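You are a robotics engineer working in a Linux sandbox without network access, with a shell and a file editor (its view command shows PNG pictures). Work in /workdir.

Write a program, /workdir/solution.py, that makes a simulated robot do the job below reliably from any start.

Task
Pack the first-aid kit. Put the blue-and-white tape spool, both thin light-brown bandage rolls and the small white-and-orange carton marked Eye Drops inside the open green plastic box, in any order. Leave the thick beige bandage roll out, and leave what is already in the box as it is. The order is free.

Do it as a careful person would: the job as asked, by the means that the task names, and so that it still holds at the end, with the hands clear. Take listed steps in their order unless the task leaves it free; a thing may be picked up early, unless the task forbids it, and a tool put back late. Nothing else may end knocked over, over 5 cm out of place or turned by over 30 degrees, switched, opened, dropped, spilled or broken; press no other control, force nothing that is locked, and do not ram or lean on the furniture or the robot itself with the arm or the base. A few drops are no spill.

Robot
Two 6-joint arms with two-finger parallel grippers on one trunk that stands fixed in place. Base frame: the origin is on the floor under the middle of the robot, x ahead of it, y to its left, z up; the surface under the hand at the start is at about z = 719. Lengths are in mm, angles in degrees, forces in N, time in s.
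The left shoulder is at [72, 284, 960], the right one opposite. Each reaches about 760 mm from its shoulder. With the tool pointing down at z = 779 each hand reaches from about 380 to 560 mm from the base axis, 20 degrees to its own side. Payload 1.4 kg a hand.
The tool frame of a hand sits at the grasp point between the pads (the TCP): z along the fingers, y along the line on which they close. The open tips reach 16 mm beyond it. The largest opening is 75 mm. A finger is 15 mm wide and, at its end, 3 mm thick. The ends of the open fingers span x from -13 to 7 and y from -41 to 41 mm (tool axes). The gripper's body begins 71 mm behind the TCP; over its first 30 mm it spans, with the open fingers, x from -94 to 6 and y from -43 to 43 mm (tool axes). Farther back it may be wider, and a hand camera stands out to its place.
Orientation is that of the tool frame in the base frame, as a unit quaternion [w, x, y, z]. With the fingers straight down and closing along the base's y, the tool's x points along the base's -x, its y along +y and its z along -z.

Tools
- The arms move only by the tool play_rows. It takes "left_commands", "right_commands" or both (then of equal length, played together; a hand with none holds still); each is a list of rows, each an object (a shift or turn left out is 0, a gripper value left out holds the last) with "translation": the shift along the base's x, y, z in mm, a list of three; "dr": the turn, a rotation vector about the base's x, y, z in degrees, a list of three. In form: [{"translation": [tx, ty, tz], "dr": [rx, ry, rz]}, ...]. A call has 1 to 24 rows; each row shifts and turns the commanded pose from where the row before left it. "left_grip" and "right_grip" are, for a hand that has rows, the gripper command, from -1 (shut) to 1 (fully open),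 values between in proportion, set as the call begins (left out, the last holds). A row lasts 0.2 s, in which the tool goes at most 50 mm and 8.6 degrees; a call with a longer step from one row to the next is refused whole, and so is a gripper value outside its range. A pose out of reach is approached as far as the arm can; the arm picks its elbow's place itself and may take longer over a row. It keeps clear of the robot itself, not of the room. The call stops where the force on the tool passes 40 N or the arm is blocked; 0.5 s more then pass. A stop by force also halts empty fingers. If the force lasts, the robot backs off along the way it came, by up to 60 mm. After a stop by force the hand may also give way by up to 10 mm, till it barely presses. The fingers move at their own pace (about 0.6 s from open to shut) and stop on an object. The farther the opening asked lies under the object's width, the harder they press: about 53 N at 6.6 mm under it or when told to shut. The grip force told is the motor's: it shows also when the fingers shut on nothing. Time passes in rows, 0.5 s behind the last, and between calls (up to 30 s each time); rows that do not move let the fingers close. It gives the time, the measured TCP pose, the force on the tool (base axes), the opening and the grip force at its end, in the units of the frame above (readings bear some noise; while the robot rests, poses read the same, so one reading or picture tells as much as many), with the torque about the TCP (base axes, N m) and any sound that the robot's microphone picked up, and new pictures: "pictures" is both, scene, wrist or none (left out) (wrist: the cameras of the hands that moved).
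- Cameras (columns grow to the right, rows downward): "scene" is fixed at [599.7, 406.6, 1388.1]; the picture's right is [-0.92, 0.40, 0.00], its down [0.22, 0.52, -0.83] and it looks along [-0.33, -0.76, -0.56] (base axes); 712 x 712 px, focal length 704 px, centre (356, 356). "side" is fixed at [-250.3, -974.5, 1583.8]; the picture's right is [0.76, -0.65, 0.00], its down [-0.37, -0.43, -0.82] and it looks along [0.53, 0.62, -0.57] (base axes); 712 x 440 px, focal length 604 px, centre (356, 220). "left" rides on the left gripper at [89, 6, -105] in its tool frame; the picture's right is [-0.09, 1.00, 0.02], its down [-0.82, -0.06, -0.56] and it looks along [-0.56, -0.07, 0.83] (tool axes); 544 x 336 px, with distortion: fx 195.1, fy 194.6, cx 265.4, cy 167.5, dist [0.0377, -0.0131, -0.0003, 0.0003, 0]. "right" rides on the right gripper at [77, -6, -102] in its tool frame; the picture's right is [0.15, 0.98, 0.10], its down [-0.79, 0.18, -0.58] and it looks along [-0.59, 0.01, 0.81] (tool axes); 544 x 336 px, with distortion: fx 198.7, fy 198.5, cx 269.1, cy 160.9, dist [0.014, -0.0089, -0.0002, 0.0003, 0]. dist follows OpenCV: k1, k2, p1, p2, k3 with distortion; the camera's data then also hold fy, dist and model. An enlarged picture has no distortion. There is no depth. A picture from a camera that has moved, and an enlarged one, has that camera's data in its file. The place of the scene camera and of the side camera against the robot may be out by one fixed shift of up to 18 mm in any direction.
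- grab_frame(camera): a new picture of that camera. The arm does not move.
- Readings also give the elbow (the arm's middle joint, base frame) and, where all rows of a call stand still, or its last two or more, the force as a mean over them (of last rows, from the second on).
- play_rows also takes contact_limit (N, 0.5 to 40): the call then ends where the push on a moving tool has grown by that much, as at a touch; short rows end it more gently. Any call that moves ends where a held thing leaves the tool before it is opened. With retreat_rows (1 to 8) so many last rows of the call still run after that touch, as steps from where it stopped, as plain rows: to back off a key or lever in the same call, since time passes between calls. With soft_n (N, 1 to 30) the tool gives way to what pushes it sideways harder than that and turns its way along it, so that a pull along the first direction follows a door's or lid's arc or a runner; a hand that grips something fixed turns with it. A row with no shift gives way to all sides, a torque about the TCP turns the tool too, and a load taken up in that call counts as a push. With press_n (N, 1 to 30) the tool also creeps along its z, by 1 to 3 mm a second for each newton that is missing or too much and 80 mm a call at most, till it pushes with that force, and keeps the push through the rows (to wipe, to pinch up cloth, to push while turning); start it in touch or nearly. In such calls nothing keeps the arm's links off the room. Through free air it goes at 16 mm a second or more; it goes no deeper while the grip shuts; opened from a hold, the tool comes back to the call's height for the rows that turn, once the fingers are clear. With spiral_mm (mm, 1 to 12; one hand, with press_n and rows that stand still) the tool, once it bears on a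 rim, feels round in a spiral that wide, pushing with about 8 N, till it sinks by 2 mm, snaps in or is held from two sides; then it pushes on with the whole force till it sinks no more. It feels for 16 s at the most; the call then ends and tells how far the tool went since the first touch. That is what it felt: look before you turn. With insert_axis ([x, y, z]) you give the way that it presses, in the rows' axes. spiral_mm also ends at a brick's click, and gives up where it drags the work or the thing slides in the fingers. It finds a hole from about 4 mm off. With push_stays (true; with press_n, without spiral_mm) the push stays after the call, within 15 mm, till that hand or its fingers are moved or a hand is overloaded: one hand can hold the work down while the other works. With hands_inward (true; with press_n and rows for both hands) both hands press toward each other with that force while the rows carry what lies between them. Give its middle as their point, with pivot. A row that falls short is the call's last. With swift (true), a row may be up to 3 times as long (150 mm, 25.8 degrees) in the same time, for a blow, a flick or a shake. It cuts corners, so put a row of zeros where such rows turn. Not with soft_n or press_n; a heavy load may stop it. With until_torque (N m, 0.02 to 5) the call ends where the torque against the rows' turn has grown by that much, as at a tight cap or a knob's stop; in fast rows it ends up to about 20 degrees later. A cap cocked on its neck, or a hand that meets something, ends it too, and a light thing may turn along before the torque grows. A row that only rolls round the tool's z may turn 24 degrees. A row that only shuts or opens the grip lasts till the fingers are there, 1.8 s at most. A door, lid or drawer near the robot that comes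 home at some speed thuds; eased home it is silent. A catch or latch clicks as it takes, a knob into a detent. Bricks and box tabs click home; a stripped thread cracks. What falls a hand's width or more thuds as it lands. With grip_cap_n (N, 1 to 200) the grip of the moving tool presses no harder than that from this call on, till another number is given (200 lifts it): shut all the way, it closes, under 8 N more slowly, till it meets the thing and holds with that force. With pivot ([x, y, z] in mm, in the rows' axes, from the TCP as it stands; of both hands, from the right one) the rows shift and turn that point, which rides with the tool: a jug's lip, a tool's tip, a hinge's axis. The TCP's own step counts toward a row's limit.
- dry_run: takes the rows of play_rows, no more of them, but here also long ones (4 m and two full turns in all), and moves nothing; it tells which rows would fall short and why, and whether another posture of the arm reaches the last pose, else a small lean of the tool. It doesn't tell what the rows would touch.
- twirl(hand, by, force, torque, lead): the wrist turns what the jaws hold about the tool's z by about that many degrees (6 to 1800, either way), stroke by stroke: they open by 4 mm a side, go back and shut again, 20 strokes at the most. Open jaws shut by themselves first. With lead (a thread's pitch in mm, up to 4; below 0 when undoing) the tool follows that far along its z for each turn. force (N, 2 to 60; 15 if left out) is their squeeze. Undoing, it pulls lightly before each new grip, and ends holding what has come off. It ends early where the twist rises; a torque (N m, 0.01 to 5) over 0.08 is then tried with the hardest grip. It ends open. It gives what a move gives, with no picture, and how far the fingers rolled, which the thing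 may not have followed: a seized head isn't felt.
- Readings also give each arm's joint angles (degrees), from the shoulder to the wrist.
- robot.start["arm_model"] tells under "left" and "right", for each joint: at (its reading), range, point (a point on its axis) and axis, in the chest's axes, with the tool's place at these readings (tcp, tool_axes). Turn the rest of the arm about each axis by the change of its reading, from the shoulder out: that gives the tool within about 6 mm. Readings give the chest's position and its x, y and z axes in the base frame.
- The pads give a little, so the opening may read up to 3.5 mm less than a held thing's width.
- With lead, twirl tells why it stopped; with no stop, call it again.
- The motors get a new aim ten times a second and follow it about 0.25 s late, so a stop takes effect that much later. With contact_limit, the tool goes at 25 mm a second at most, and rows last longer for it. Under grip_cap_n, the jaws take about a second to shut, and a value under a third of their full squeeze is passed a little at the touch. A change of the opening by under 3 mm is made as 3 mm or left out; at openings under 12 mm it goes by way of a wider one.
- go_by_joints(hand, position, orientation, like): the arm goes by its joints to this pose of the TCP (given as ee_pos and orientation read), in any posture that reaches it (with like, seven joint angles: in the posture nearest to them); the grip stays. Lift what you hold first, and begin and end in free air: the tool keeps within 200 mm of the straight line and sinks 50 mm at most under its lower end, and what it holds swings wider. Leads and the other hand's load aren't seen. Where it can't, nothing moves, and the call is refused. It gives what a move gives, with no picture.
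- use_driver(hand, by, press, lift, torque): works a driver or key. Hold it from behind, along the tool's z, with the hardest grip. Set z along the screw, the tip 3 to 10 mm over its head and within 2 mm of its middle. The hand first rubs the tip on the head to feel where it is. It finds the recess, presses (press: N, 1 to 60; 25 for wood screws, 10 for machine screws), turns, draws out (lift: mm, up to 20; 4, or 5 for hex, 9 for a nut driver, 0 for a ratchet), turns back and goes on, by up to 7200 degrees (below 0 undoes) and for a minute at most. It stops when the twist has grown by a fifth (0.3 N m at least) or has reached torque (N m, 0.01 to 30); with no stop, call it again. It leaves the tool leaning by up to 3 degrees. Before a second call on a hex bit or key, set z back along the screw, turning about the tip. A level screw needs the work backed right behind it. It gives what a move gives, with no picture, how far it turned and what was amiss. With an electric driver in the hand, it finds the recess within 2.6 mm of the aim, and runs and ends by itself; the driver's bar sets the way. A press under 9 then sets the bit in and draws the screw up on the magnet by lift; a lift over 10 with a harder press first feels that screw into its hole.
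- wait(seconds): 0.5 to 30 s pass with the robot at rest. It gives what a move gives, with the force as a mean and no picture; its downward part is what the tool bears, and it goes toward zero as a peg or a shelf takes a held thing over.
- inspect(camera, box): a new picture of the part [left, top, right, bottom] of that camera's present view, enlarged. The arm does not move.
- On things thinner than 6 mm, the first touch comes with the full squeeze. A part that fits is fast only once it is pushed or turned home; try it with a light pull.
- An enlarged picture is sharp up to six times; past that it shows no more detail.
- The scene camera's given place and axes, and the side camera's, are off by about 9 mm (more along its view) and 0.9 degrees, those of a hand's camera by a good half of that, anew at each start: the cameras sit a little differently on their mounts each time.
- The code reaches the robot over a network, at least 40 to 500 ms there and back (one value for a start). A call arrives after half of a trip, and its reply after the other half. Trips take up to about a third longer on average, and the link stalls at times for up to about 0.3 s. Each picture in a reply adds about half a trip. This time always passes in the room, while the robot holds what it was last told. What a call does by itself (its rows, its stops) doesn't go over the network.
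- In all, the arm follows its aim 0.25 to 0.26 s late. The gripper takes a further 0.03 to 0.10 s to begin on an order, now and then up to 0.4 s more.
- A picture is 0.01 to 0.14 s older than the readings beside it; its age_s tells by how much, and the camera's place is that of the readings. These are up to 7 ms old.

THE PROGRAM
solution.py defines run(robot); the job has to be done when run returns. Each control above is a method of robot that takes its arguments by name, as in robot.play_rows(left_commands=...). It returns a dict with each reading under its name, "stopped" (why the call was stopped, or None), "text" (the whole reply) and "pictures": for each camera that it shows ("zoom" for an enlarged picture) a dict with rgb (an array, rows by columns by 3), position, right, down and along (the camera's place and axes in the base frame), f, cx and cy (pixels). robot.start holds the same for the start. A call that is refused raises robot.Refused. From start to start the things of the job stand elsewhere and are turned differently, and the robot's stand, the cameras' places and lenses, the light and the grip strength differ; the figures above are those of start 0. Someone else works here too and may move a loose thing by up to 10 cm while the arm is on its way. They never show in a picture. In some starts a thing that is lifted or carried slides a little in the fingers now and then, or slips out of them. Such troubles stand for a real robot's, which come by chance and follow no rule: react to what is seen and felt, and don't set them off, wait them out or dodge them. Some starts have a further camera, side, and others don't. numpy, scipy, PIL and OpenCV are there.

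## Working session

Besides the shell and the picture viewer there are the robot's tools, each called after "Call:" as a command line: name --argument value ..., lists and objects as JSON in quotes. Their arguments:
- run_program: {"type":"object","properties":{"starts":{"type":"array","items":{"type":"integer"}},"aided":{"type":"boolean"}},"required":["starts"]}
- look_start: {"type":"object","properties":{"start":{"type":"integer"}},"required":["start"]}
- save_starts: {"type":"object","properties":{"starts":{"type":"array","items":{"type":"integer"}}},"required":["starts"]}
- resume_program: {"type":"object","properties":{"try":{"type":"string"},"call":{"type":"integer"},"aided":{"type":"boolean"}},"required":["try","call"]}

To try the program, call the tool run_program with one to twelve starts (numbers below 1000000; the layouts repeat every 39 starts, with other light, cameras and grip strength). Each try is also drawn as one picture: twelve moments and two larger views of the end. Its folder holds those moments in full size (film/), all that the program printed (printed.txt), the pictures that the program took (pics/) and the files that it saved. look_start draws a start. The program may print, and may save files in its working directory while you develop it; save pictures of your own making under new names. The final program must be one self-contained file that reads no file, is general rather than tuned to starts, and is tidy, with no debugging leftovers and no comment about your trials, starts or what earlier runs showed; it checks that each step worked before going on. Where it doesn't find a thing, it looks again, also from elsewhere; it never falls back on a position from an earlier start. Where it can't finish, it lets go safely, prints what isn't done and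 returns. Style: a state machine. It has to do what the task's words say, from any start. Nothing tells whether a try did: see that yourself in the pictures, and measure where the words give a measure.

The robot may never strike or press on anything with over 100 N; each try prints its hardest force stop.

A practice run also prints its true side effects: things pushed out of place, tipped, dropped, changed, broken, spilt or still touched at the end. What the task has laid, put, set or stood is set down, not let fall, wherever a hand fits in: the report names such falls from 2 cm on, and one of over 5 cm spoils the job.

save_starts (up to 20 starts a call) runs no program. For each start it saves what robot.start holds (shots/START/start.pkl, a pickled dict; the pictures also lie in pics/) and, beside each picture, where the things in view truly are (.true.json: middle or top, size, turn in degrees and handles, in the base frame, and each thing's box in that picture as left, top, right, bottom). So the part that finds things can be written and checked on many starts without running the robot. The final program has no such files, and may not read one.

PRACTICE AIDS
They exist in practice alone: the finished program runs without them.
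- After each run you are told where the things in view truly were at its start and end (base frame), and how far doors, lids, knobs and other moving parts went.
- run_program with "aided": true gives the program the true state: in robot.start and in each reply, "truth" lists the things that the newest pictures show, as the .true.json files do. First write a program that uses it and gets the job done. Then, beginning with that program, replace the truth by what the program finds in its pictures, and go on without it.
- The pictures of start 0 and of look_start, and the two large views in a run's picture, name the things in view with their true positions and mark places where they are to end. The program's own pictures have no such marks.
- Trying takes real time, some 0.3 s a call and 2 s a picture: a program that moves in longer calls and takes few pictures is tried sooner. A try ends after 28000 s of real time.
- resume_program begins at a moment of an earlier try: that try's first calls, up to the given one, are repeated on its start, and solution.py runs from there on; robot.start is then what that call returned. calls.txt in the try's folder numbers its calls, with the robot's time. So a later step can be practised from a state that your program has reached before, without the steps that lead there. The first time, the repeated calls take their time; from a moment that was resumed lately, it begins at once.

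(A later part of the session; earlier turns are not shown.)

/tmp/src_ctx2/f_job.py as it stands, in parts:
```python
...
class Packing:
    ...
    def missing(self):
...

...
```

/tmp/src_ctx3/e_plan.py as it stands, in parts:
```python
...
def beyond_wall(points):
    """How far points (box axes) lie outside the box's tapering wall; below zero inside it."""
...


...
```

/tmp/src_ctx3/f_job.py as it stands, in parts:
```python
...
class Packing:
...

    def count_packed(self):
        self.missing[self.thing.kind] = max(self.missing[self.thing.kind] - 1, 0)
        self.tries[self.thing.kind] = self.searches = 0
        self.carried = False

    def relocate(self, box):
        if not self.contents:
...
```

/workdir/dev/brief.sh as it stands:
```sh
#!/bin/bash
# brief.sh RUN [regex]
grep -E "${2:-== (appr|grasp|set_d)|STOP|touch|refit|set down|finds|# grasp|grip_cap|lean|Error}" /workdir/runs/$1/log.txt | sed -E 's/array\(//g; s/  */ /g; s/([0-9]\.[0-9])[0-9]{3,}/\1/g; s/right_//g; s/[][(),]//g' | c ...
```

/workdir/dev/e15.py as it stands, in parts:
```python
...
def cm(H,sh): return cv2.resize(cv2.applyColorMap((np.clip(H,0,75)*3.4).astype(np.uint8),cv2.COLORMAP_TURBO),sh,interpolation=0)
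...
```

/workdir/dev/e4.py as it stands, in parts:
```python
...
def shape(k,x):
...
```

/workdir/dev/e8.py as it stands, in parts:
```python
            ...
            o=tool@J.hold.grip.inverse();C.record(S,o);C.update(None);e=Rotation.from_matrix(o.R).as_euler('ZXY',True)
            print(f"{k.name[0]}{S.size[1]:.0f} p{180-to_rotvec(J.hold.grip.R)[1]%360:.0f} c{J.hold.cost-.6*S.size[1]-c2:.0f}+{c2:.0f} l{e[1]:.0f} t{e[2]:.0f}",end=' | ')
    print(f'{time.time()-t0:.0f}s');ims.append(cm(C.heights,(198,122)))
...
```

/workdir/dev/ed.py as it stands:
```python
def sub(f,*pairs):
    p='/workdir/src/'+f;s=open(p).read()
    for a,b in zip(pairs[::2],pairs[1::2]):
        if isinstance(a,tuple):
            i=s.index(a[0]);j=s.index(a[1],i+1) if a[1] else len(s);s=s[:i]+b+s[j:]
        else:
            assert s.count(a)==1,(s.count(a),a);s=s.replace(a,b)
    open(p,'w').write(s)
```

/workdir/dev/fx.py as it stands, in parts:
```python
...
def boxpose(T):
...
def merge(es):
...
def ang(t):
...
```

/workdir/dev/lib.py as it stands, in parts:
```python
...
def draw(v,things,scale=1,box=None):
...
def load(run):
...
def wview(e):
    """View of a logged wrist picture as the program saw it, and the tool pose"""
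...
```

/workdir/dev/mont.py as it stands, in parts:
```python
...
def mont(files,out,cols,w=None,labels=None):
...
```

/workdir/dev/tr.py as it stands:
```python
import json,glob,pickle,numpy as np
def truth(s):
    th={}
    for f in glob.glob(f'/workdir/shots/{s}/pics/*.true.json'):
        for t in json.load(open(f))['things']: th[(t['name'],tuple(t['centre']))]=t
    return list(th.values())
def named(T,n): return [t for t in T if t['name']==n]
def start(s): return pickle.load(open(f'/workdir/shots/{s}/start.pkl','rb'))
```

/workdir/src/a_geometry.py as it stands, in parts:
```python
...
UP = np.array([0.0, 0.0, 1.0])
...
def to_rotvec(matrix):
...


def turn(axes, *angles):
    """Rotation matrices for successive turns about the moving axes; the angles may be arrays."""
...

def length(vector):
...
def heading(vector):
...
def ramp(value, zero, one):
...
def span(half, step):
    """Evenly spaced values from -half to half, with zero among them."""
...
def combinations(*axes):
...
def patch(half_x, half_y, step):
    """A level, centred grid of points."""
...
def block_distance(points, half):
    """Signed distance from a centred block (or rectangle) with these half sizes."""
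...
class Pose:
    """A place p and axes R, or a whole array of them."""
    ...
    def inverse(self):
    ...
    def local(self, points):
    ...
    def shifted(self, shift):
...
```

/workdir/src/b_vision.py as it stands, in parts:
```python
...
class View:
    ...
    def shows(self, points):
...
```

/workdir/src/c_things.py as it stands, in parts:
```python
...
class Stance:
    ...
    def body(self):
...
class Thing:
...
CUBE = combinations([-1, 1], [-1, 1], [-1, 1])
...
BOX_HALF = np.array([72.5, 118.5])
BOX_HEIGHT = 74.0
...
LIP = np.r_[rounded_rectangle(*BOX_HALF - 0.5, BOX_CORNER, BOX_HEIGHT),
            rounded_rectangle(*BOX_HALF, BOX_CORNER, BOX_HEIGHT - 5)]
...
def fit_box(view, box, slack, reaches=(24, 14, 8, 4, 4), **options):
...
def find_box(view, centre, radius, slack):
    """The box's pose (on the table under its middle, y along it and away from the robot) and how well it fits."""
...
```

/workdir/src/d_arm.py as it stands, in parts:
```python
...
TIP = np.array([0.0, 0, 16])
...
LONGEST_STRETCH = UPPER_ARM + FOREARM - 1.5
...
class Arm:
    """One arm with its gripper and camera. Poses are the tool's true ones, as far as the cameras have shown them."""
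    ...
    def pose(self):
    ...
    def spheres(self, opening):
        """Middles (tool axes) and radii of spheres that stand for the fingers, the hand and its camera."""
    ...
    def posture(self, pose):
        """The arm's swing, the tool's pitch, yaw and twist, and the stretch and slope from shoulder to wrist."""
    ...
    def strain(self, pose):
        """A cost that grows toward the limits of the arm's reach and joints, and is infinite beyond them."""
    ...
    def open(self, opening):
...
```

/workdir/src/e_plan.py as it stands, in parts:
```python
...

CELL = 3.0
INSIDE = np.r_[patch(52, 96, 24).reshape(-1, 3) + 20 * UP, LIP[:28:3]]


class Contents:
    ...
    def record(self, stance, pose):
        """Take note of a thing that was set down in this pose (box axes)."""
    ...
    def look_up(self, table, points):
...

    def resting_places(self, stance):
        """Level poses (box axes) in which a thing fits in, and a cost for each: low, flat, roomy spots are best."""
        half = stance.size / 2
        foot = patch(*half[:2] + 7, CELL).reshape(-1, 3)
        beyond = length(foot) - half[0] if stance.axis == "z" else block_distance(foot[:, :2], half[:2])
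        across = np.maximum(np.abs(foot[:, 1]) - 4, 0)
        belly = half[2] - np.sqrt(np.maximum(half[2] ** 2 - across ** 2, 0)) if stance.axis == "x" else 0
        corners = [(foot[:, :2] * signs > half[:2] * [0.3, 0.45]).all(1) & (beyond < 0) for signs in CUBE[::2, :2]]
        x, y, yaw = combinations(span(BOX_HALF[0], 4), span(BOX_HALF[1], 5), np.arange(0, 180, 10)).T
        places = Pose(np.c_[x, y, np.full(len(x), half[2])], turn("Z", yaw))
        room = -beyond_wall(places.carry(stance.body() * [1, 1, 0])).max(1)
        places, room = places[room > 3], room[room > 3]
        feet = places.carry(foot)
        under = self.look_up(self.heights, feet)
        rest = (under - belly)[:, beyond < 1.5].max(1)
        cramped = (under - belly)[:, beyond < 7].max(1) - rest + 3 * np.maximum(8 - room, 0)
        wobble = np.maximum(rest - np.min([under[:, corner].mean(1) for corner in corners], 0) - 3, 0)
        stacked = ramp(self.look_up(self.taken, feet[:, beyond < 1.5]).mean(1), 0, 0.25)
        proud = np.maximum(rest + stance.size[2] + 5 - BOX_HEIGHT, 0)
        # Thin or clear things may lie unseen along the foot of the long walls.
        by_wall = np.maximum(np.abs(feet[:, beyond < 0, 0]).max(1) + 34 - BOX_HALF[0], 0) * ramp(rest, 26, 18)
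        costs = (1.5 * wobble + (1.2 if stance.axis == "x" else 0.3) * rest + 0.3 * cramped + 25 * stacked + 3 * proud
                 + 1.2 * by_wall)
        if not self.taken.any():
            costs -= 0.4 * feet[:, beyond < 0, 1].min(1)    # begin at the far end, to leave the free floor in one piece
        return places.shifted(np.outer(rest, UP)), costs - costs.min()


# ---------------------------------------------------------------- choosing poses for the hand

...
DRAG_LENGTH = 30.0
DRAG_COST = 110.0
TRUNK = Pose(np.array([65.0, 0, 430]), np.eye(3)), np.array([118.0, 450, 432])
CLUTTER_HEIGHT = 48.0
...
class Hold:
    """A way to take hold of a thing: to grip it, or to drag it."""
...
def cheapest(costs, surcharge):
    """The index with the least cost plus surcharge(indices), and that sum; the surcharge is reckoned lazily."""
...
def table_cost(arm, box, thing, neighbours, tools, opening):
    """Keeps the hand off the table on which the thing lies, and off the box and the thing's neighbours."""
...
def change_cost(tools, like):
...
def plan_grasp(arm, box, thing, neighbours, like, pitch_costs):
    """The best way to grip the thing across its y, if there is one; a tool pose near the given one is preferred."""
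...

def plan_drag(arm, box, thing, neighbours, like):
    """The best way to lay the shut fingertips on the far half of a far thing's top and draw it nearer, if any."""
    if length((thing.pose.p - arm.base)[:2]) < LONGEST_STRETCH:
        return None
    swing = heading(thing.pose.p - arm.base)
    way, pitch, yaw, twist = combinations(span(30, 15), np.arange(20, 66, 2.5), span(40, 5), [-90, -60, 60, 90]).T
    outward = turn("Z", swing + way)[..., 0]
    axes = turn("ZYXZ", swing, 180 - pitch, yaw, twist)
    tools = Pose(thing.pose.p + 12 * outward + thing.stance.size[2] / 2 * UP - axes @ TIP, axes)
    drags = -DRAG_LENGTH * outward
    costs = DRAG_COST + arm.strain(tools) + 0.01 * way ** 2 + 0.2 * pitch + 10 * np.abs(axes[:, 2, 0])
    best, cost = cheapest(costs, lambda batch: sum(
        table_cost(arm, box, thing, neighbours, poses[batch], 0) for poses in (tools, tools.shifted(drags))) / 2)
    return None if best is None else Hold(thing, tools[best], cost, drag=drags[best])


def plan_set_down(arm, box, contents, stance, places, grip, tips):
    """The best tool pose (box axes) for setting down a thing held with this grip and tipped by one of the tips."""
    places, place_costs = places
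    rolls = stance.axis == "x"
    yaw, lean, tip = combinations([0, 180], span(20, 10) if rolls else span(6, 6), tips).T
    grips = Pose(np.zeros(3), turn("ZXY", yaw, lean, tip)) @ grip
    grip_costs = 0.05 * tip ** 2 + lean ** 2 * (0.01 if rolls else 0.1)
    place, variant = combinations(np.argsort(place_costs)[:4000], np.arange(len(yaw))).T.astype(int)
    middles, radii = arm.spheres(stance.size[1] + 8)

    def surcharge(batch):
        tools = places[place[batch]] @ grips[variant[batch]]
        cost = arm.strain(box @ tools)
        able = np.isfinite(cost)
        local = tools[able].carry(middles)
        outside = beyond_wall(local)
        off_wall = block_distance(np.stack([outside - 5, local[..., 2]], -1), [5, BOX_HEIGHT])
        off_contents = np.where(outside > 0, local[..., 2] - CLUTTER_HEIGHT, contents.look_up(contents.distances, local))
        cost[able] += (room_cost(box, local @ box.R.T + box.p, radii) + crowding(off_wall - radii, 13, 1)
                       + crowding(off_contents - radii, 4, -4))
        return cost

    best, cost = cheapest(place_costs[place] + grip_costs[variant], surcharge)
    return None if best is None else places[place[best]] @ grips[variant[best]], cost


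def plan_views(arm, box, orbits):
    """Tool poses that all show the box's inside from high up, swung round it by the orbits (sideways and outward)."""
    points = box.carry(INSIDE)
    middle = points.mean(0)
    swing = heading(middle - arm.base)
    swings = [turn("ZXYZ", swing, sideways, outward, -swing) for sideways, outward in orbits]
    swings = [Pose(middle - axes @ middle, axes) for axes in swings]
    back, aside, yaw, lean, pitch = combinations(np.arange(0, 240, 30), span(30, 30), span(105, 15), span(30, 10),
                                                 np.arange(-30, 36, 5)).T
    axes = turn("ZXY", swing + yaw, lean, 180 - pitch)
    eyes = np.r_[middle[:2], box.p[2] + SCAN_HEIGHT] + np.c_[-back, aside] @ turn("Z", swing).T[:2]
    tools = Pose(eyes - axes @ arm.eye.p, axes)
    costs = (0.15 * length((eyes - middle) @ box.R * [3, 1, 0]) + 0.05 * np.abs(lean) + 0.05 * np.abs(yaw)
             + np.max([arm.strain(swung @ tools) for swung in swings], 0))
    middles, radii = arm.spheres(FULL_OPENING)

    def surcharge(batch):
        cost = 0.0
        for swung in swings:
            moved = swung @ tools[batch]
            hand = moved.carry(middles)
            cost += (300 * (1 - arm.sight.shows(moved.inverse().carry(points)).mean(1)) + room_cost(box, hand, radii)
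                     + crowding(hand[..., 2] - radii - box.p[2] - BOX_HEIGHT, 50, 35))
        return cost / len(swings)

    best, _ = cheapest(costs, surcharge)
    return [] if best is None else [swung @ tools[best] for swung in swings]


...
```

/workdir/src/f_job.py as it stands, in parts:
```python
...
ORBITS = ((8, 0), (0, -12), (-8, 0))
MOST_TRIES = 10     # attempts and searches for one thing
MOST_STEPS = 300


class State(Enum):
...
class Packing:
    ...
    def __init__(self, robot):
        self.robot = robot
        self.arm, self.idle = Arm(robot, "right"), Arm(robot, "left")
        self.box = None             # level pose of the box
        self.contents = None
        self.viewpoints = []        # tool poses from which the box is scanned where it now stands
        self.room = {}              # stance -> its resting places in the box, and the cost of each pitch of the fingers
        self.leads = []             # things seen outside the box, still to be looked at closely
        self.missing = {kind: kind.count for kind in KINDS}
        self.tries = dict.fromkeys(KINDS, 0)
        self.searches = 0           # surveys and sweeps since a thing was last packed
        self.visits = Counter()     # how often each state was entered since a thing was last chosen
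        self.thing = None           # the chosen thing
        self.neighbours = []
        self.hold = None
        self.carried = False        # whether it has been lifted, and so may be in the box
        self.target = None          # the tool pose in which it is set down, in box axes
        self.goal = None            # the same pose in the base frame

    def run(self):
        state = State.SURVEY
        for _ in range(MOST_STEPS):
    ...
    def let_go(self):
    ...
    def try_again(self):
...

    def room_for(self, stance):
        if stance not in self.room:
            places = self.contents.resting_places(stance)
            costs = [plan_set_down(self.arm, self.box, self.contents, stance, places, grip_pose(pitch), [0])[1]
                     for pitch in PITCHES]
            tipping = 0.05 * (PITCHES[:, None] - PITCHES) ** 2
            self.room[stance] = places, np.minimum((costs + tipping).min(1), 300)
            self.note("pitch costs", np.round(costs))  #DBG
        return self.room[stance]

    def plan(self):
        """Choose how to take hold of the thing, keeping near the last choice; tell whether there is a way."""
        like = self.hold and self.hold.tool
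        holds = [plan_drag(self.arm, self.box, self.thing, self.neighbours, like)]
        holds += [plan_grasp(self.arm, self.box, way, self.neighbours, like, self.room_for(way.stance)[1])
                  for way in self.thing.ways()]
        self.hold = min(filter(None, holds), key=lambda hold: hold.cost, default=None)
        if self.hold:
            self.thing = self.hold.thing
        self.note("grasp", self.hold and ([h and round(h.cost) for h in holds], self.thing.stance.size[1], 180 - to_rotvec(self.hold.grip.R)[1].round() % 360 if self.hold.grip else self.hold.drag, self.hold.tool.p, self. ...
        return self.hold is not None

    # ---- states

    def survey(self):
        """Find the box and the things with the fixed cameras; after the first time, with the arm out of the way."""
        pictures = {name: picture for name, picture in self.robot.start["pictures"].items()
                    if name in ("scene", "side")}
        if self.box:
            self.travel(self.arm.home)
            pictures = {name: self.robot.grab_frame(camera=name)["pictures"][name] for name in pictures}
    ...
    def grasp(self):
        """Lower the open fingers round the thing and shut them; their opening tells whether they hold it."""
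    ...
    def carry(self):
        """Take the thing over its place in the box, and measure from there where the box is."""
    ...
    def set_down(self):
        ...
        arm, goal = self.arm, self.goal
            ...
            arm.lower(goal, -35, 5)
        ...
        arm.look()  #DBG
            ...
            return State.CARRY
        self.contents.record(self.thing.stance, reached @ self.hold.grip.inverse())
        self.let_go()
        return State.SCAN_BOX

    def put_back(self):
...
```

```bash
cd /workdir/dev && cat > p1.py <<'E'
from ed import sub
sub('e_plan.py',
('    def resting_places','# ---------------------------------------------------------------- choosing'),
'''    def free_run(self, places, rest, half):
        """How far rolls that lie in these places at these heights can roll to and fro before something stops them."""
        lanes = patch(half[0] - 3, 120, 6)
        points = places.carry(lanes.reshape(-1, 3))
        barred = (self.look_up(self.heights, points) > rest[:, None] + 9) | (beyond_wall(points * [1, 1, 0]) > 0)
        barred = barred.reshape(-1, *lanes.shape[:2]).any(1)
        middle = barred.shape[1] // 2
        return 6 * (barred[:, middle:].argmax(1) + barred[:, middle::-1].argmax(1))

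    def resting_places(self, stance):
        """Level poses (box axes) in which a thing fits in, and a cost for each: low, flat, roomy spots are best."""
        half = stance.size / 2
        rolls = stance.axis == "x"
        foot = patch(*half[:2] + 7, CELL).reshape(-1, 3)
        beyond = length(foot) - half[0] if stance.axis == "z" else block_distance(foot[:, :2], half[:2])
        across = np.maximum(np.abs(foot[:, 1]) - 4, 0)
        belly = half[2] - np.sqrt(np.maximum(half[2] ** 2 - across ** 2, 0)) if rolls else 0
        supports = [(foot[:, :2] * signs > half[:2] * [0.3, 0.45]).all(1) & (beyond < 0) for signs in CUBE[::2, :2]]
        x, y, yaw = combinations(span(BOX_HALF[0], 4), span(BOX_HALF[1], 5), np.arange(0, 180, 10)).T
        places = Pose(np.c_[x, y, np.full(len(x), half[2])], turn("Z", yaw))
        room = -beyond_wall(places.carry(stance.body() * [1, 1, 0])).max(1)
        places, room = places[room > 3], room[room > 3]
        feet = places.carry(foot)
        under = self.look_up(self.heights, feet)
        rest = (under - belly)[:, beyond < 1.5].max(1)
        cramped = (under - belly)[:, beyond < 7].max(1) - rest + 3 * np.maximum(8 - room, 0)
        wobble = np.maximum(rest - np.min([under[:, support].mean(1) for support in supports], 0) - 3, 0)
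        on_edge = np.maximum(rest - under[:, length(foot) < 16].min(1) - 3, 0)
        stacked = ramp(self.look_up(self.taken, feet[:, beyond < 1.5]).mean(1), 0, 0.25)
        proud = np.maximum(rest + stance.size[2] + 5 - BOX_HEIGHT, 0)
        # Thin or clear things may lie unseen along the foot of the long walls.
        by_wall = np.maximum(np.abs(feet[:, beyond < 0, 0]).max(1) + 34 - BOX_HALF[0], 0) * ramp(rest, 26, 18)
        costs = 1.5 * wobble + 0.7 * on_edge + 0.3 * rest + 0.3 * cramped + 25 * stacked + 3 * proud + 1.2 * by_wall
        if rolls:
            costs += 0.9 * rest + RUN * np.maximum(self.free_run(places, rest, half), 50)
        if not self.taken.any():
            costs -= FAR * feet[:, beyond < 0, 1].min(1)    # begin at the far end, to leave the free floor in one piece
        return places.shifted(np.outer(rest, UP)), costs - costs.min()


''',
'CELL = 3.0\n','CELL = 3.0\nRUN, FAR = 1.0, 0.4\n',
'DRAG_COST = 110.0\n','DRAG_COST = 15.0\n',
('def plan_drag','def plan_set_down'),
'''def plan_drag(arm, box, thing, neighbours, like, drag):
    """The best way, if any, to lay the shut fingertips on the far half of a thing's top and drag it by this shift."""
    pitch, yaw, twist = combinations(np.arange(20, 66, 2.5), span(40, 5), [-90, -60, 60, 90]).T
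    axes = turn("ZYXZ", heading(thing.pose.p - arm.base), 180 - pitch, yaw, twist)
    tools = Pose(thing.pose.p - 12 * drag / length(drag) + thing.stance.size[2] / 2 * UP - axes @ TIP, axes)
    costs = DRAG_COST + arm.strain(tools) + 0.2 * pitch + 10 * np.abs(axes[:, 2, 0]) + change_cost(tools, like)
    best, cost = cheapest(costs, lambda batch: sum(
        table_cost(arm, box, thing, neighbours, poses[batch], 0) for poses in (tools, tools.shifted(drag))) / 2)
    return None if best is None else Hold(thing, tools[best], cost, drag=drag)


''')
sub('f_job.py',
('    def plan(self):','    # ---- states'),
'''    def grasps(self, shift, like=None):
        """The ways to grip the chosen thing, were it shifted by this much."""
        ways = Thing(self.thing.kind, self.thing.stance, self.thing.pose.shifted(shift), self.thing.score).ways()
        holds = [plan_grasp(self.arm, self.box, way, self.neighbours, like, self.room_for(way.stance)[1]) for way in ways]
        return [hold for hold in holds if hold]

    def drags(self, shifts, like):
        """The ways to drag the chosen thing, each charged with the cost of the grip that it leads to."""
        holds = [plan_drag(self.arm, self.box, self.thing, self.neighbours, like, shift) for shift in shifts]
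        for hold in filter(None, holds):
            hold.cost += min((grasp.cost for grasp in self.grasps(1.5 * hold.drag)), default=3 * AWKWARD)
            yield hold

    def plan(self):
        """Choose how to take hold of the thing, keeping near the last choice; tell whether there is a way."""
        last = self.hold
        like = last and last.tool
        holds = self.grasps(0, like)
        offset = self.thing.pose.p - self.arm.base
        if last and not last.grip:
            holds += self.drags([last.drag], like)
        elif length(offset[:2]) > LONGEST_STRETCH and all(hold.cost > AWKWARD for hold in holds):
            holds += self.drags(-DRAG_LENGTH * turn("Z", heading(offset) + span(50, 25))[..., 0], like)
        self.hold = min(holds, key=lambda hold: hold.cost + 25 * bool(last and bool(hold.grip) != bool(last.grip)),
                        default=None)
        if self.hold:
            self.thing = self.hold.thing
        self.note("grasp", self.hold and ([round(h.cost) for h in holds], self.thing.stance.size[1], 180 - to_rotvec(self.hold.grip.R)[1].round() % 360 if self.hold.grip else self.hold.drag, self.hold.tool.p, self.arm.posture(self.hold.tool)[1:5].round()))  #DBG
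        return self.hold is not None

''',
'MOST_STEPS = 300\n','MOST_STEPS = 300\nAWKWARD = 115.0     # cost of a grip from which it may pay to drag the thing nearer first\n',
'''            self.carried = False
            if gain < 0.25 * self.thing.stance.size[:2].prod():
                return self.try_again()
            self.missing[self.thing.kind] = max(self.missing[self.thing.kind] - 1, 0)
            self.tries[self.thing.kind] = self.searches = 0
''','''            self.carried = False
            if gain < 0.25 * self.thing.stance.size[:2].prod():
                return self.try_again()
            self.count_packed()
''',
'''    def room_for(''','''    def count_packed(self):
        self.missing[self.thing.kind] = max(self.missing[self.thing.kind] - 1, 0)
        self.tries[self.thing.kind] = self.searches = 0
        self.carried = False

    def room_for(''',
'''        self.contents.record(self.thing.stance, reached @ self.hold.grip.inverse())
        self.let_go()
''','''        self.contents.record(self.thing.stance, reached @ self.hold.grip.inverse())
        self.let_go()
        self.count_packed()
''')
E
python p1.py && nproc && sed -i 's/l{e\[1\]:.0f} t{e\[2\]:.0f}"/({o.p[0]:.0f},{o.p[1]:.0f},y{e[0]%180:.0f}) l{e[1]:.0f} t{e[2]:.0f}"/' e8.py && time python e8.py 0 2 4 8 10 13 15 17 18 19
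```

```text
2
0: b28 p40 c4+2 (20,60,y80) l0 t0 | b28 p10 c5+6 (0,-35,y40) l0 t0 | e31 p15 c4+4 (-28,15,y90) l0 t0 | t39 p25 c5+2 (12,-80,y90) l0 t6 | 7s
2: b28 p42 c34+2 (20,60,y80) l0 t0 | b28 p10 c5+5 (0,-35,y40) l0 t0 | e31 p-28 c7+40 (20,-80,y160) l0 t-12 | t39 p15 c4+1 (-32,0,y10) l0 t-0 | 7s
4: b28 p35 c4+13 (16,65,y130) l-20 t0 | b28 p30 c7+6 (16,-10,y100) l-10 t0 | e31 p40 c4+5 (-32,5,y100) l0 t0 | t39 p48 c51+19 (4,-80,y90) l0 t18 | 6s
8: b28 p45 c5+16 (20,65,y90) l-10 t-0 | b28 p35 c8+6 (16,-20,y60) l10 t-0 | e31 p35 c5+5 (-32,5,y100) l0 t0 | t39 p45 c19+21 (4,-80,y90) l0 t18 | 7s
10: b28 p35 c4+14 (16,65,y130) l-20 t0 | b28 p30 c8+6 (16,-10,y100) l-10 t0 | e31 p40 c5+5 (-32,5,y100) l0 t0 | t39 p48 c26+23 (4,-80,y90) l0 t18 | 8s
13: b28 p40 c4+15 (20,60,y80) l0 t0 | b28 p10 c5+6 (4,-40,y20) l-10 t0 | e31 p22 c5+13 (-32,5,y100) l6 t-6 | t39 p40 c82+7 (8,-80,y90) l0 t12 | 8s
15: b28 p35 c4+33 (20,-10,y80) l0 t0 | b28 p35 c8+10 (8,-80,y10) l10 t0 | e31 p42 c4+18 (-32,-0,y100) l0 t0 | DRAG 150 [-24.5  17.4  -0.0] [ 22.7 124.0  21.7 -85.4 503.9  99.6] | 10s
17: b28 p40 c4+13 (20,55,y80) l0 t0 | b28 p10 c5+6 (4,-40,y20) l-10 t0 | e31 p35 c10+6 (-32,5,y100) l0 t0 | t39 p45 c40+17 (8,-80,y90) l0 t18 | 7s
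18: b28 p35 c4+13 (16,65,y130) l-20 t0 | b28 p25 c7+5 (16,-10,y100) l-10 t0 | e31 p40 c5+6 (-32,5,y100) l0 t0 | t39 p42 c13+16 (4,-80,y90) l0 t12 | 8s
19: b28 p30 c5+5 (20,60,y80) l0 t0 | b28 p10 c5+6 (0,-35,y40) l0 t0 | e31 p35 c5+5 (-32,5,y100) l0 t0 | t39 p15 c35+0 (12,-80,y90) l0 t0 | 9s
real	1m16.968s
user	1m11.388s
sys	0m5.776s
```

View /workdir/view/a.png

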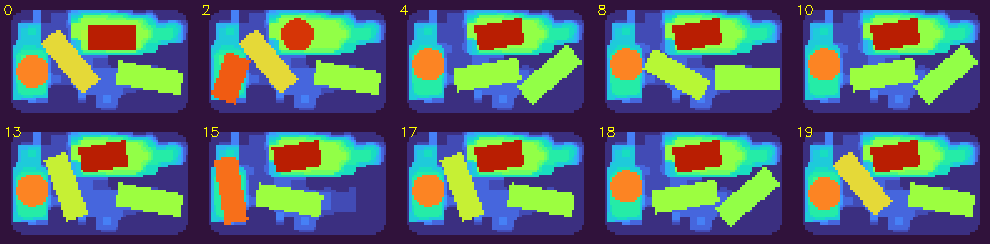

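```bash
cd /workdir/dev && cat > e31.py <<'E'
from lib import *
from fx import *
for r in ('012_start10','011_start2'):
    D,S=load(r);T=merge([e for e in D if e.get('truth') and e['state']=='scan_box'][:3]);B=boxpose(T)
    for t in T:
        l=B.local(np.array(t['centre']))
        if abs(l[0])<70 and abs(l[1])<115: print(t['name'],l,t.get('size'),round(ang(t)[0]-heading(B.R[:,0]))%180,ang(t)[1],np.array(t.get('foot_top_z',[0,0]))-B.p[2])
    print()
from e15 import cm
G=[]
for d in sorted(glob.glob('../runs/01[012]_*')):
    g=[e for e in load(d.split('/')[-1])[0] if 'H' in e][0]['H'];G.append(g)
pickle.dump(G,open('maps.pkl','wb'))
mont([cm(g,(237,147)) for g in G],'/workdir/view/a.png',5,None,[d[8:] for d in sorted(glob.glob('../runs/01[012]_*'))])
E
python e31.py
```

```text
first-aid box [  0.0   0.0  37.0] [145.0, 237.0, 74.0] 0 0 [  0.0  74.0]
empty foil wrapper [ 32.0   3.3   9.0] None 107 1 [-712.0 -712.0]
antacid strip [ 20.9  60.5   5.0] [46.0, 47.0, 5.0] 11 0 [ 3.0  7.0]
medicine spoon [ 52.9 -30.4   6.0] [17.0, 111.0, 7.0] 2 0 [  3.0  10.0]
antiseptic bottle [-33.1  30.8  18.0] [53.0, 31.0, 132.0] 1 90 [  2.0  35.0]
vitamin strip [ 13.7 -22.7   6.0] [38.0, 78.0, 6.0] 1 0 [ 3.0  9.0]
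bottle cap [-34.3  88.9  18.0] [23.0, 23.0, 21.0] 1 90 [  6.0  30.0]
antiseptic bottle [ -0.1 -82.1  15.0] [42.0, 25.0, 100.0] 90 90 [  2.0  28.0]
cut tablet strip [-29.5 -49.4   5.0] [46.0, 26.0, 5.0] 0 0 [ 3.0  8.0]
short tablet strip [-57.1 -62.2  19.0] [32.0, 48.0, 4.0] 0 96 [  3.0  35.0]
bottle cap [-43.2 -82.0  15.0] [23.0, 23.0, 21.0] 90 90 [  3.0  27.0]

first-aid box [  0.0   0.0  37.0] [145.0, 237.0, 74.0] 0 0 [  0.0  74.0]
antiseptic bottle [-34.0  30.5  18.0] [53.0, 31.0, 132.0] 1 90 [  2.0  34.0]
bottle cap [-34.6  89.7  18.0] [23.0, 23.0, 21.0] 1 90 [  6.0  30.0]
antacid strip [ 20.2  60.2   5.0] [46.0, 47.0, 5.0] 11 0 [ 3.0  7.0]
empty foil wrapper [ 31.0   2.6   9.0] None 107 1 [-728.0 -728.0]
vitamin strip [ 13.6 -22.3   6.0] [38.0, 78.0, 6.0] 1 0 [ 3.0  9.0]
medicine spoon [ 52.6 -30.0   6.0] [17.0, 111.0, 7.0] 2 0 [  2.0  10.0]
short tablet strip [-57.4 -61.3  19.0] [32.0, 48.0, 4.0] 0 96 [  2.0  35.0]
cut tablet strip [-29.6 -49.8   5.0] [46.0, 26.0, 5.0] 0 0 [ 3.0  8.0]
antiseptic bottle [ -0.8 -81.8  15.0] [42.0, 25.0, 100.0] 90 90 [  2.0  28.0]
bottle cap [-43.6 -82.3  15.0] [23.0, 23.0, 21.0] 90 90 [  3.0  27.0]
```

View /workdir/view/a.png

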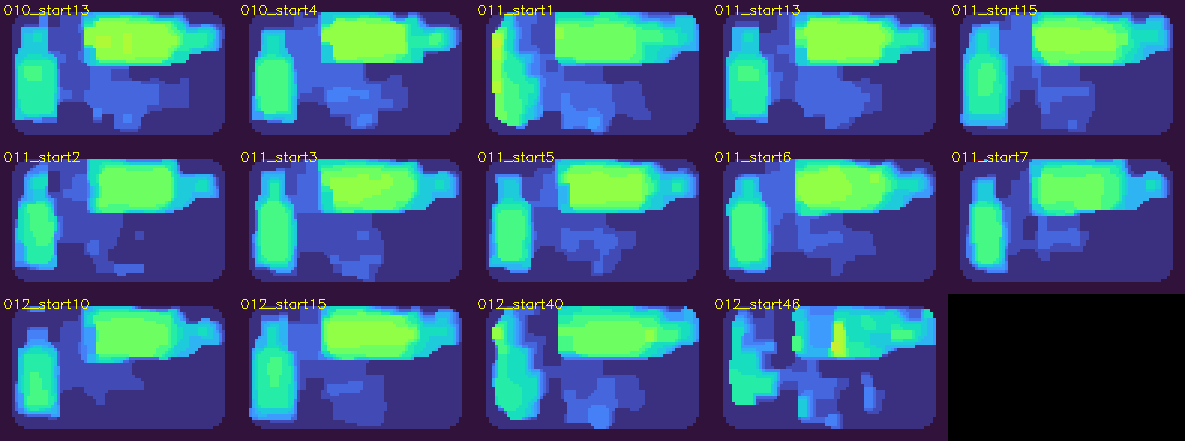

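```bash
cd /workdir/dev && cat e11.py; ./brief.sh 012_start46 '# scan|lean' | head -4; ./brief.sh 012_start40 '# scan|lean' | head -4; cat > e32.py <<'E'
from lib import *
from e15 import cm
from fx import boxpose
def sight(run):
    D,S=load(run);n=[e for e in D if 'H' in e][0]['n'];E=[e for e in D if 'pic' in e and e['state']=='scan_box' and e['n']<=n][-3:]
    out=[]
    for e in E:
        v,tool=wview(e);b,s=find_box(v,e['box'][0],200,[30,30,10,4,4,10]);out.append((v,b))
    axes=Rotation.from_matrix([b.R for _,b in out]).mean().as_matrix()
    return [(v,fit_box(v,Pose(b.p,axes),[20,20,20,.1,.1,.3],(8,4,4))[0]) for v,b in out]
if __name__=='__main__':
    ims=[]
    for r in sys.argv[1:]:
        S=sight(r)
        for v,b in S: ims.append(draw(v,[],1,b));print(b.p,b.local(v.camera.p))
    mont(ims,'/workdir/view/a.png',3,None,None)
E
python e32.py 012_start46 012_start40
```

```text
from lib import *
import os
def scans(run):
    f=f'/tmp/scans_{run}.pkl'
    L=load(run)[0];E=[x for m in L if 'H' in m and [x for x in L if 'pic' in x and x['n']>m['n']][:1] and [x for x in L if 'pic' in x and x['n']>m['n']][0]['state']!='scan_box' or m is [y for y in L if 'H' in y][-1] for x in [x for x in L if 'pic' in x and x['n']<=m['n']][-3:]];V=[wview(e)[0] for e in E]
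    if not os.path.exists(f):
        out=[]
        for k in range(0,len(E)-2,3):
            S=[(v,find_box(v,e['box'][0],200,[30,30,10,4,4,10])[0]) for e,v in zip(E[k:k+3],V[k:k+3])]
            ax=Rotation.from_matrix([b.R for _,b in S]).mean().as_matrix()
            out+=[(lambda b:(b.p,b.R))(fit_box(v,Pose(b.p,ax),[20,20,20,.1,.1,.3],(8,4,4))[0]) for v,b in S]
        pickle.dump(out,open(f,'wb'))
    B=[Pose(*b) for b in pickle.load(open(f,'rb'))]
    return [list(zip(V[k:k+3],B[k:k+3])) for k in range(0,len(B),3)]
def bright(rgb): return np.clip(rgb[...,::-1]*max(1,105/np.percentile(rgb,60)),0,255).astype(np.uint8)
if __name__=='__main__':
    ims=[]
    for run in sys.argv[1:]:
        for S in (scans(run)+[None]*5)[:5]:
            if S is None: ims.append(ims[-1]*0);continue
            C=Contents(S);v,B=S[2];o=bright(v.sample(v.rgb,B.carry(patch(73,119,.75)+25*UP)))
            ims.append(np.vstack([o,cv2.resize(cv2.applyColorMap((C.heights*3.4).astype(np.uint8),cv2.COLORMAP_TURBO),o.shape[1::-1],interpolation=0)]))
    mont(ims,'view/a.png',5,280)
 # scan 0.97  618.3 -377.5 722.6 -2.1 -2.2 6.6
 # scan 0.76  626.7 -379.6 725.8  0.5 -0.3 6.4
 # scan 0.97  615.9 -372.7 720.2 -0.9 -1.1 5.9
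 # lean 0.8 1.1 0.0 box  612.1 -370.3 717.6
 # scan 0.99  595.4 -447.6 717.3 0.6 0.1 0.7
 # scan 0.97  596.2 -448.4 717.1 0.9 0.6 0.5
 # scan 0.99  590.9 -448.2 714.5 1.9 1.3 0.5
 # lean -1.1 -0.8 0.0 box  594.2 -452.8 715.5
[ 616.6 -376.4  725.0] [  80.9 -146.7  282.1]
[ 622.1 -376.9  725.8] [  76.2 -208.2  230.7]
[ 615.8 -372.7  720.3] [  23.7 -176.8  277.7]
[ 594.5 -447.2  718.6] [  90.4 -139.4  280.2]
[ 595.9 -448.1  717.4] [  82.5 -196.9  237.4]
[ 592.2 -449.4  712.4] [  26.6 -171.9  277.1]
```

View /workdir/view/a.png

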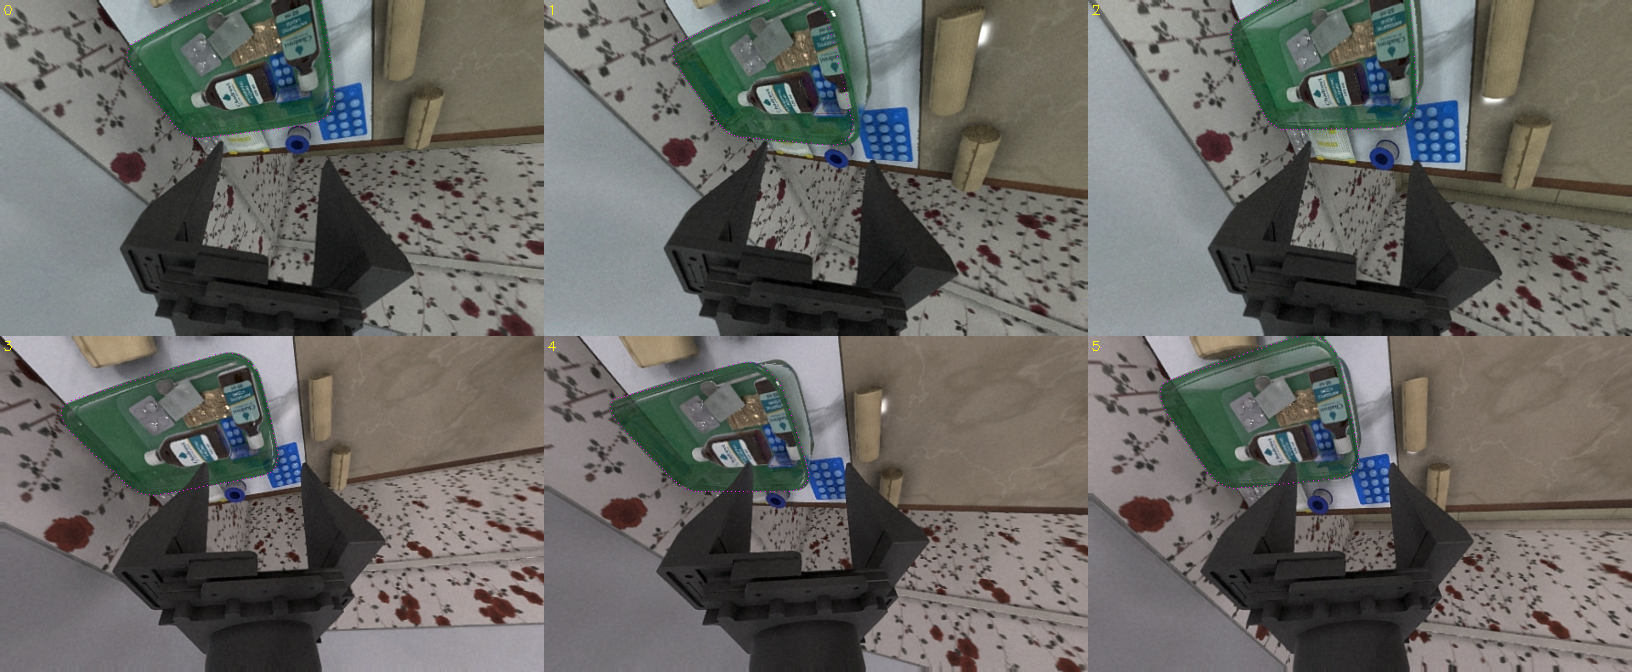

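```bash
cd /workdir/dev && cat > e33.py <<'E'
from e32 import *
for d in sorted(glob.glob('../runs/01[012]_*')):
    r=d[8:];S=sight(r);D,St=load(r);E=[e for e in D if 'pic' in e and e['state']=='scan_box']
    v,tool=wview(E[0]);B=boxpose(St['truth']);arm=Arm(type('R',(),dict(start=St)),'right')
    print(r,*[b.local(v.camera.p).round().astype(int) for v,b in S],[round(float(v.shows(b.carry(LIP)[None]).mean()),1) for v,b in S],arm.posture(tool)[1:5].round(),'err',(E[0]['box'][0]-B.p).round(), 'eye',arm.eye.R[:,2].round(2)*100)
E
python e33.py
```

```text
010_start13 [ 44 -37 275] [ 46 -97 257] [-10 -81 279] [0.6, 0.6, 0.8] [183.0 -22.0  87.0 497.0] err [-22.0 -27.0  -3.0] eye [-62.0  11.0  78.0]
010_start4 [ 33 -48 289] [  34 -106  261] [-22 -83 284] [0.8, 0.8, 0.8] [151.0 -17.0  93.0 468.0] err [ 5.0  5.0  3.0] eye [-56.0   7.0  82.0]
011_start1 [  73 -149  285] [  71 -204  242] [  14 -181  283] [1.0, 1.0, 0.9] [172.0   0.0 -34.0 484.0] err [-0.0 21.0 -3.0] eye [-62.0   2.0  78.0]
011_start13 [ 44 -38 275] [ 46 -98 257] [-10 -82 278] [0.6, 0.6, 0.8] [183.0 -22.0  87.0 497.0] err [-22.0 -27.0  -3.0] eye [-62.0  11.0  78.0]
011_start15 [ 39 -54 295] [  58 -112  265] [  -4 -102  286] [0.9, 0.8, 0.9] [162.0 -27.0  91.0 491.0] err [-0.0 15.0  0.0] eye [-63.0   2.0  78.0]
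011_start2 [  51    8  268] [  7 -31 255] [-11  20 266] [1.0, 1.0, 1.0] [158.0   6.0 -91.0 476.0] err [12.0  5.0 -9.0] eye [-54.0   9.0  83.0]
011_start3 [ 47 -19 274] [ 53 -76 254] [ -7 -56 275] [1.0, 0.8, 0.9] [158.0  19.0 -61.0 481.0] err [-11.0   9.0 -12.0] eye [-54.0   3.0  84.0]
011_start5 [ 35 -31 276] [ 40 -93 257] [-15 -70 278] [0.7, 0.8, 0.8] [162.0 -22.0  90.0 476.0] err [32.0  6.0 -5.0] eye [-61.0   1.0  79.0]
011_start6 [ 37 -40 290] [ 41 -97 267] [-16 -78 283] [0.7, 0.8, 0.8] [162.0 -23.0  90.0 470.0] err [-13.0   3.0   0.0] eye [-64.0   3.0  77.0]
011_start7 [ 17  -8 291] [ 18 -65 269] [-35 -38 283] [0.8, 0.8, 0.8] [161.0 -22.0  91.0 468.0] err [ 2.0 -8.0  3.0] eye [-65.0  -0.0  76.0]
012_start10 [ 22 -24 290] [ 24 -80 264] [-29 -61 281] [0.8, 0.7, 0.8] [161.0 -17.0  92.0 499.0] err [-3.0 -9.0  7.0] eye [-61.0   7.0  79.0]
012_start15 [ 39 -52 295] [  58 -112  264] [  -4 -101  286] [1.0, 0.7, 0.9] [161.0 -27.0  91.0 492.0] err [-0.0 15.0  0.0] eye [-63.0   2.0  78.0]
012_start40 [  90 -139  280] [  83 -197  237] [  27 -172  277] [1.0, 1.0, 0.9] [173.0   0.0 -34.0 481.0] err [-5.0 -1.0 -6.0] eye [-65.0  11.0  75.0]
012_start46 [  81 -147  282] [  76 -208  231] [  24 -177  278] [0.8, 0.9, 0.8] [162.0   7.0 -21.0 476.0] err [ 29.0  14.0   2.0] eye [-63.0   6.0  77.0]
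```

```bash
cd /workdir/dev && cat > e34.py <<'E'
from lib import *
from fx import boxpose
for s in map(int,sys.argv[1:]):
    arm=Arm(type('R',(),dict(start=start(s))),'right');B=boxpose(truth(s));t=time.time();V=plan_views(arm,B,ORBITS)
    m,rad=arm.spheres(75)
    print(s,*[B.local((v@arm.eye).p).round().astype(int) for v in V],'in',[round(float(arm.sight.shows(v.inverse().carry(B.carry(INSIDE))[None]).mean()),2) for v in V],'lip',[round(float(arm.sight.shows(v.inverse().carry(B.carry(LIP))[None]).mean()),1) for v in V],arm.posture(V[0])[1:5].round(),'vmax',round(max((B.local(v.carry(m))[:,1]+rad).max() for v in V)),f'{time.time()-t:.1f}s')
E
python - <<'E'
from ed import sub
sub('e_plan.py','0.15 * length((eyes - middle) @ box.R * [3, 1, 0]) + 0.05','0.003 * length((eyes - middle) @ box.R * [2.5, 1, 0]) ** 2 + 0.05')
E
python e34.py $(seq 0 19) 40 46 53 57 58
```

```text
0 [  30   18  278] [ 27 -45 275] [-30 -18 278] in [0.89, 0.91, 0.93] lip [0.7, 0.7, 0.8] [174.0 -28.0  86.0 485.0] vmax 134 0.2s
1 [ 20 -23 282] [ 17 -85 268] [-39 -60 273] in [0.91, 0.91, 0.93] lip [0.7, 0.8, 0.8] [162.0 -23.0  92.0 471.0] vmax 107 0.2s
2 [ 33  -9 278] [-14 -50 275] [-34   9 278] in [1.0, 1.0, 1.0] lip [1.0, 1.0, 1.0] [158.0   6.0 -92.0 467.0] vmax 95 0.1s
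3 [ 46  -5 278] [ 47 -67 268] [-11 -45 278] in [0.98, 0.96, 0.98] lip [0.9, 0.9, 0.9] [159.0  19.0 -62.0 497.0] vmax 70 0.2s
4 [ 21 -22 282] [ 22 -84 268] [-36 -62 273] in [0.93, 0.93, 0.93] lip [0.8, 0.8, 0.8] [161.0 -17.0  93.0 512.0] vmax 122 0.1s
5 [ 21 -22 282] [ 22 -84 268] [-36 -62 273] in [0.93, 0.89, 0.95] lip [0.9, 0.7, 0.9] [173.0 -28.0  89.0 492.0] vmax 116 0.2s
6 [ 21 -22 282] [ 22 -84 268] [-36 -62 273] in [0.91, 0.93, 0.93] lip [0.7, 0.8, 0.8] [162.0 -23.0  91.0 483.0] vmax 121 0.1s
7 [  29   19  278] [ 29 -43 275] [-29 -20 278] in [0.89, 0.87, 0.91] lip [0.7, 0.7, 0.8] [163.0 -23.0  89.0 501.0] vmax 151 0.2s
8 [ 36 -49 282] [  32 -110  262] [-24 -85 273] in [0.93, 0.93, 0.95] lip [0.9, 0.8, 0.9] [161.0 -28.0  92.0 490.0] vmax 86 0.1s
9 [ 40 -45 282] [  42 -107  262] [-16 -87 273] in [0.93, 0.93, 0.93] lip [0.8, 0.8, 0.7] [183.0 -23.0  88.0 492.0] vmax 63 0.1s
10 [ 21 -22 282] [ 21 -84 268] [-36 -62 273] in [0.91, 0.91, 0.91] lip [0.7, 0.8, 0.8] [162.0 -17.0  92.0 499.0] vmax 116 0.1s
11 [ 45  -8 278] [ 42 -70 268] [-15 -44 278] in [0.95, 0.93, 0.93] lip [0.8, 0.8, 0.8] [163.0 -29.0  87.0 485.0] vmax 127 0.1s
12 [ 21 -22 282] [ 21 -84 268] [-37 -61 273] in [0.91, 0.89, 0.89] lip [0.8, 0.8, 0.8] [161.0 -22.0  93.0 497.0] vmax 111 0.1s
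13 [ 22 -21 282] [ 26 -83 268] [-33 -64 273] in [0.93, 0.91, 0.91] lip [0.8, 0.8, 0.8] [162.0 -23.0  92.0 502.0] vmax 121 0.1s
14 [  28   20  278] [ 30 -42 275] [-28 -21 278] in [0.87, 0.87, 0.89] lip [0.5, 0.4, 0.4] [148.0  11.0 -89.0 485.0] vmax 54 0.1s
15 [ 44 -42 282] [  51 -103  262] [ -8 -88 273] in [0.91, 0.91, 0.91] lip [0.6, 0.6, 0.7] [162.0 -28.0  91.0 491.0] vmax 110 0.1s
16 [ 22 -21 282] [ 27 -83 268] [-32 -64 273] in [0.91, 0.89, 0.93] lip [0.6, 0.6, 0.6] [172.0 -23.0  90.0 491.0] vmax 121 0.1s
17 [ 37 -47 282] [  36 -109  262] [-21 -86 273] in [0.91, 0.91, 0.93] lip [0.9, 0.9, 1.0] [161.0 -32.0  92.0 489.0] vmax 88 0.1s
18 [ 21 -22 282] [ 20 -84 268] [-37 -61 273] in [0.93, 0.91, 0.91] lip [0.8, 0.8, 0.8] [161.0 -23.0  92.0 504.0] vmax 121 0.1s
19 [ 20 -23 282] [ 16 -85 268] [-40 -59 273] in [0.96, 0.96, 0.96] lip [1.0, 1.0, 1.0] [162.0 -28.0  90.0 473.0] vmax 115 0.1s
40 [ 20 -23 282] [ 17 -85 268] [-39 -60 273] in [0.89, 0.89, 0.89] lip [0.7, 0.8, 0.8] [161.0 -22.0  92.0 474.0] vmax 109 0.1s
46 [ 21 -22 282] [ 20 -85 268] [-37 -61 273] in [0.89, 0.87, 0.89] lip [0.6, 0.6, 0.6] [172.0 -23.0  89.0 499.0] vmax 116 0.1s
53 [ 22 -21 282] [ 23 -84 268] [-35 -62 273] in [0.91, 0.91, 0.91] lip [0.7, 0.8, 0.8] [162.0 -17.0  92.0 480.0] vmax 116 0.1s
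57 [ 21 -22 282] [ 20 -84 268] [-37 -61 273] in [0.93, 0.93, 0.93] lip [0.7, 0.8, 0.8] [162.0 -23.0  91.0 498.0] vmax 115 0.1s
58 [ 20 -23 282] [ 16 -85 268] [-40 -59 273] in [0.89, 0.91, 0.91] lip [0.6, 0.7, 0.6] [178.0  22.0 -89.0 480.0] vmax -1 0.2s
```

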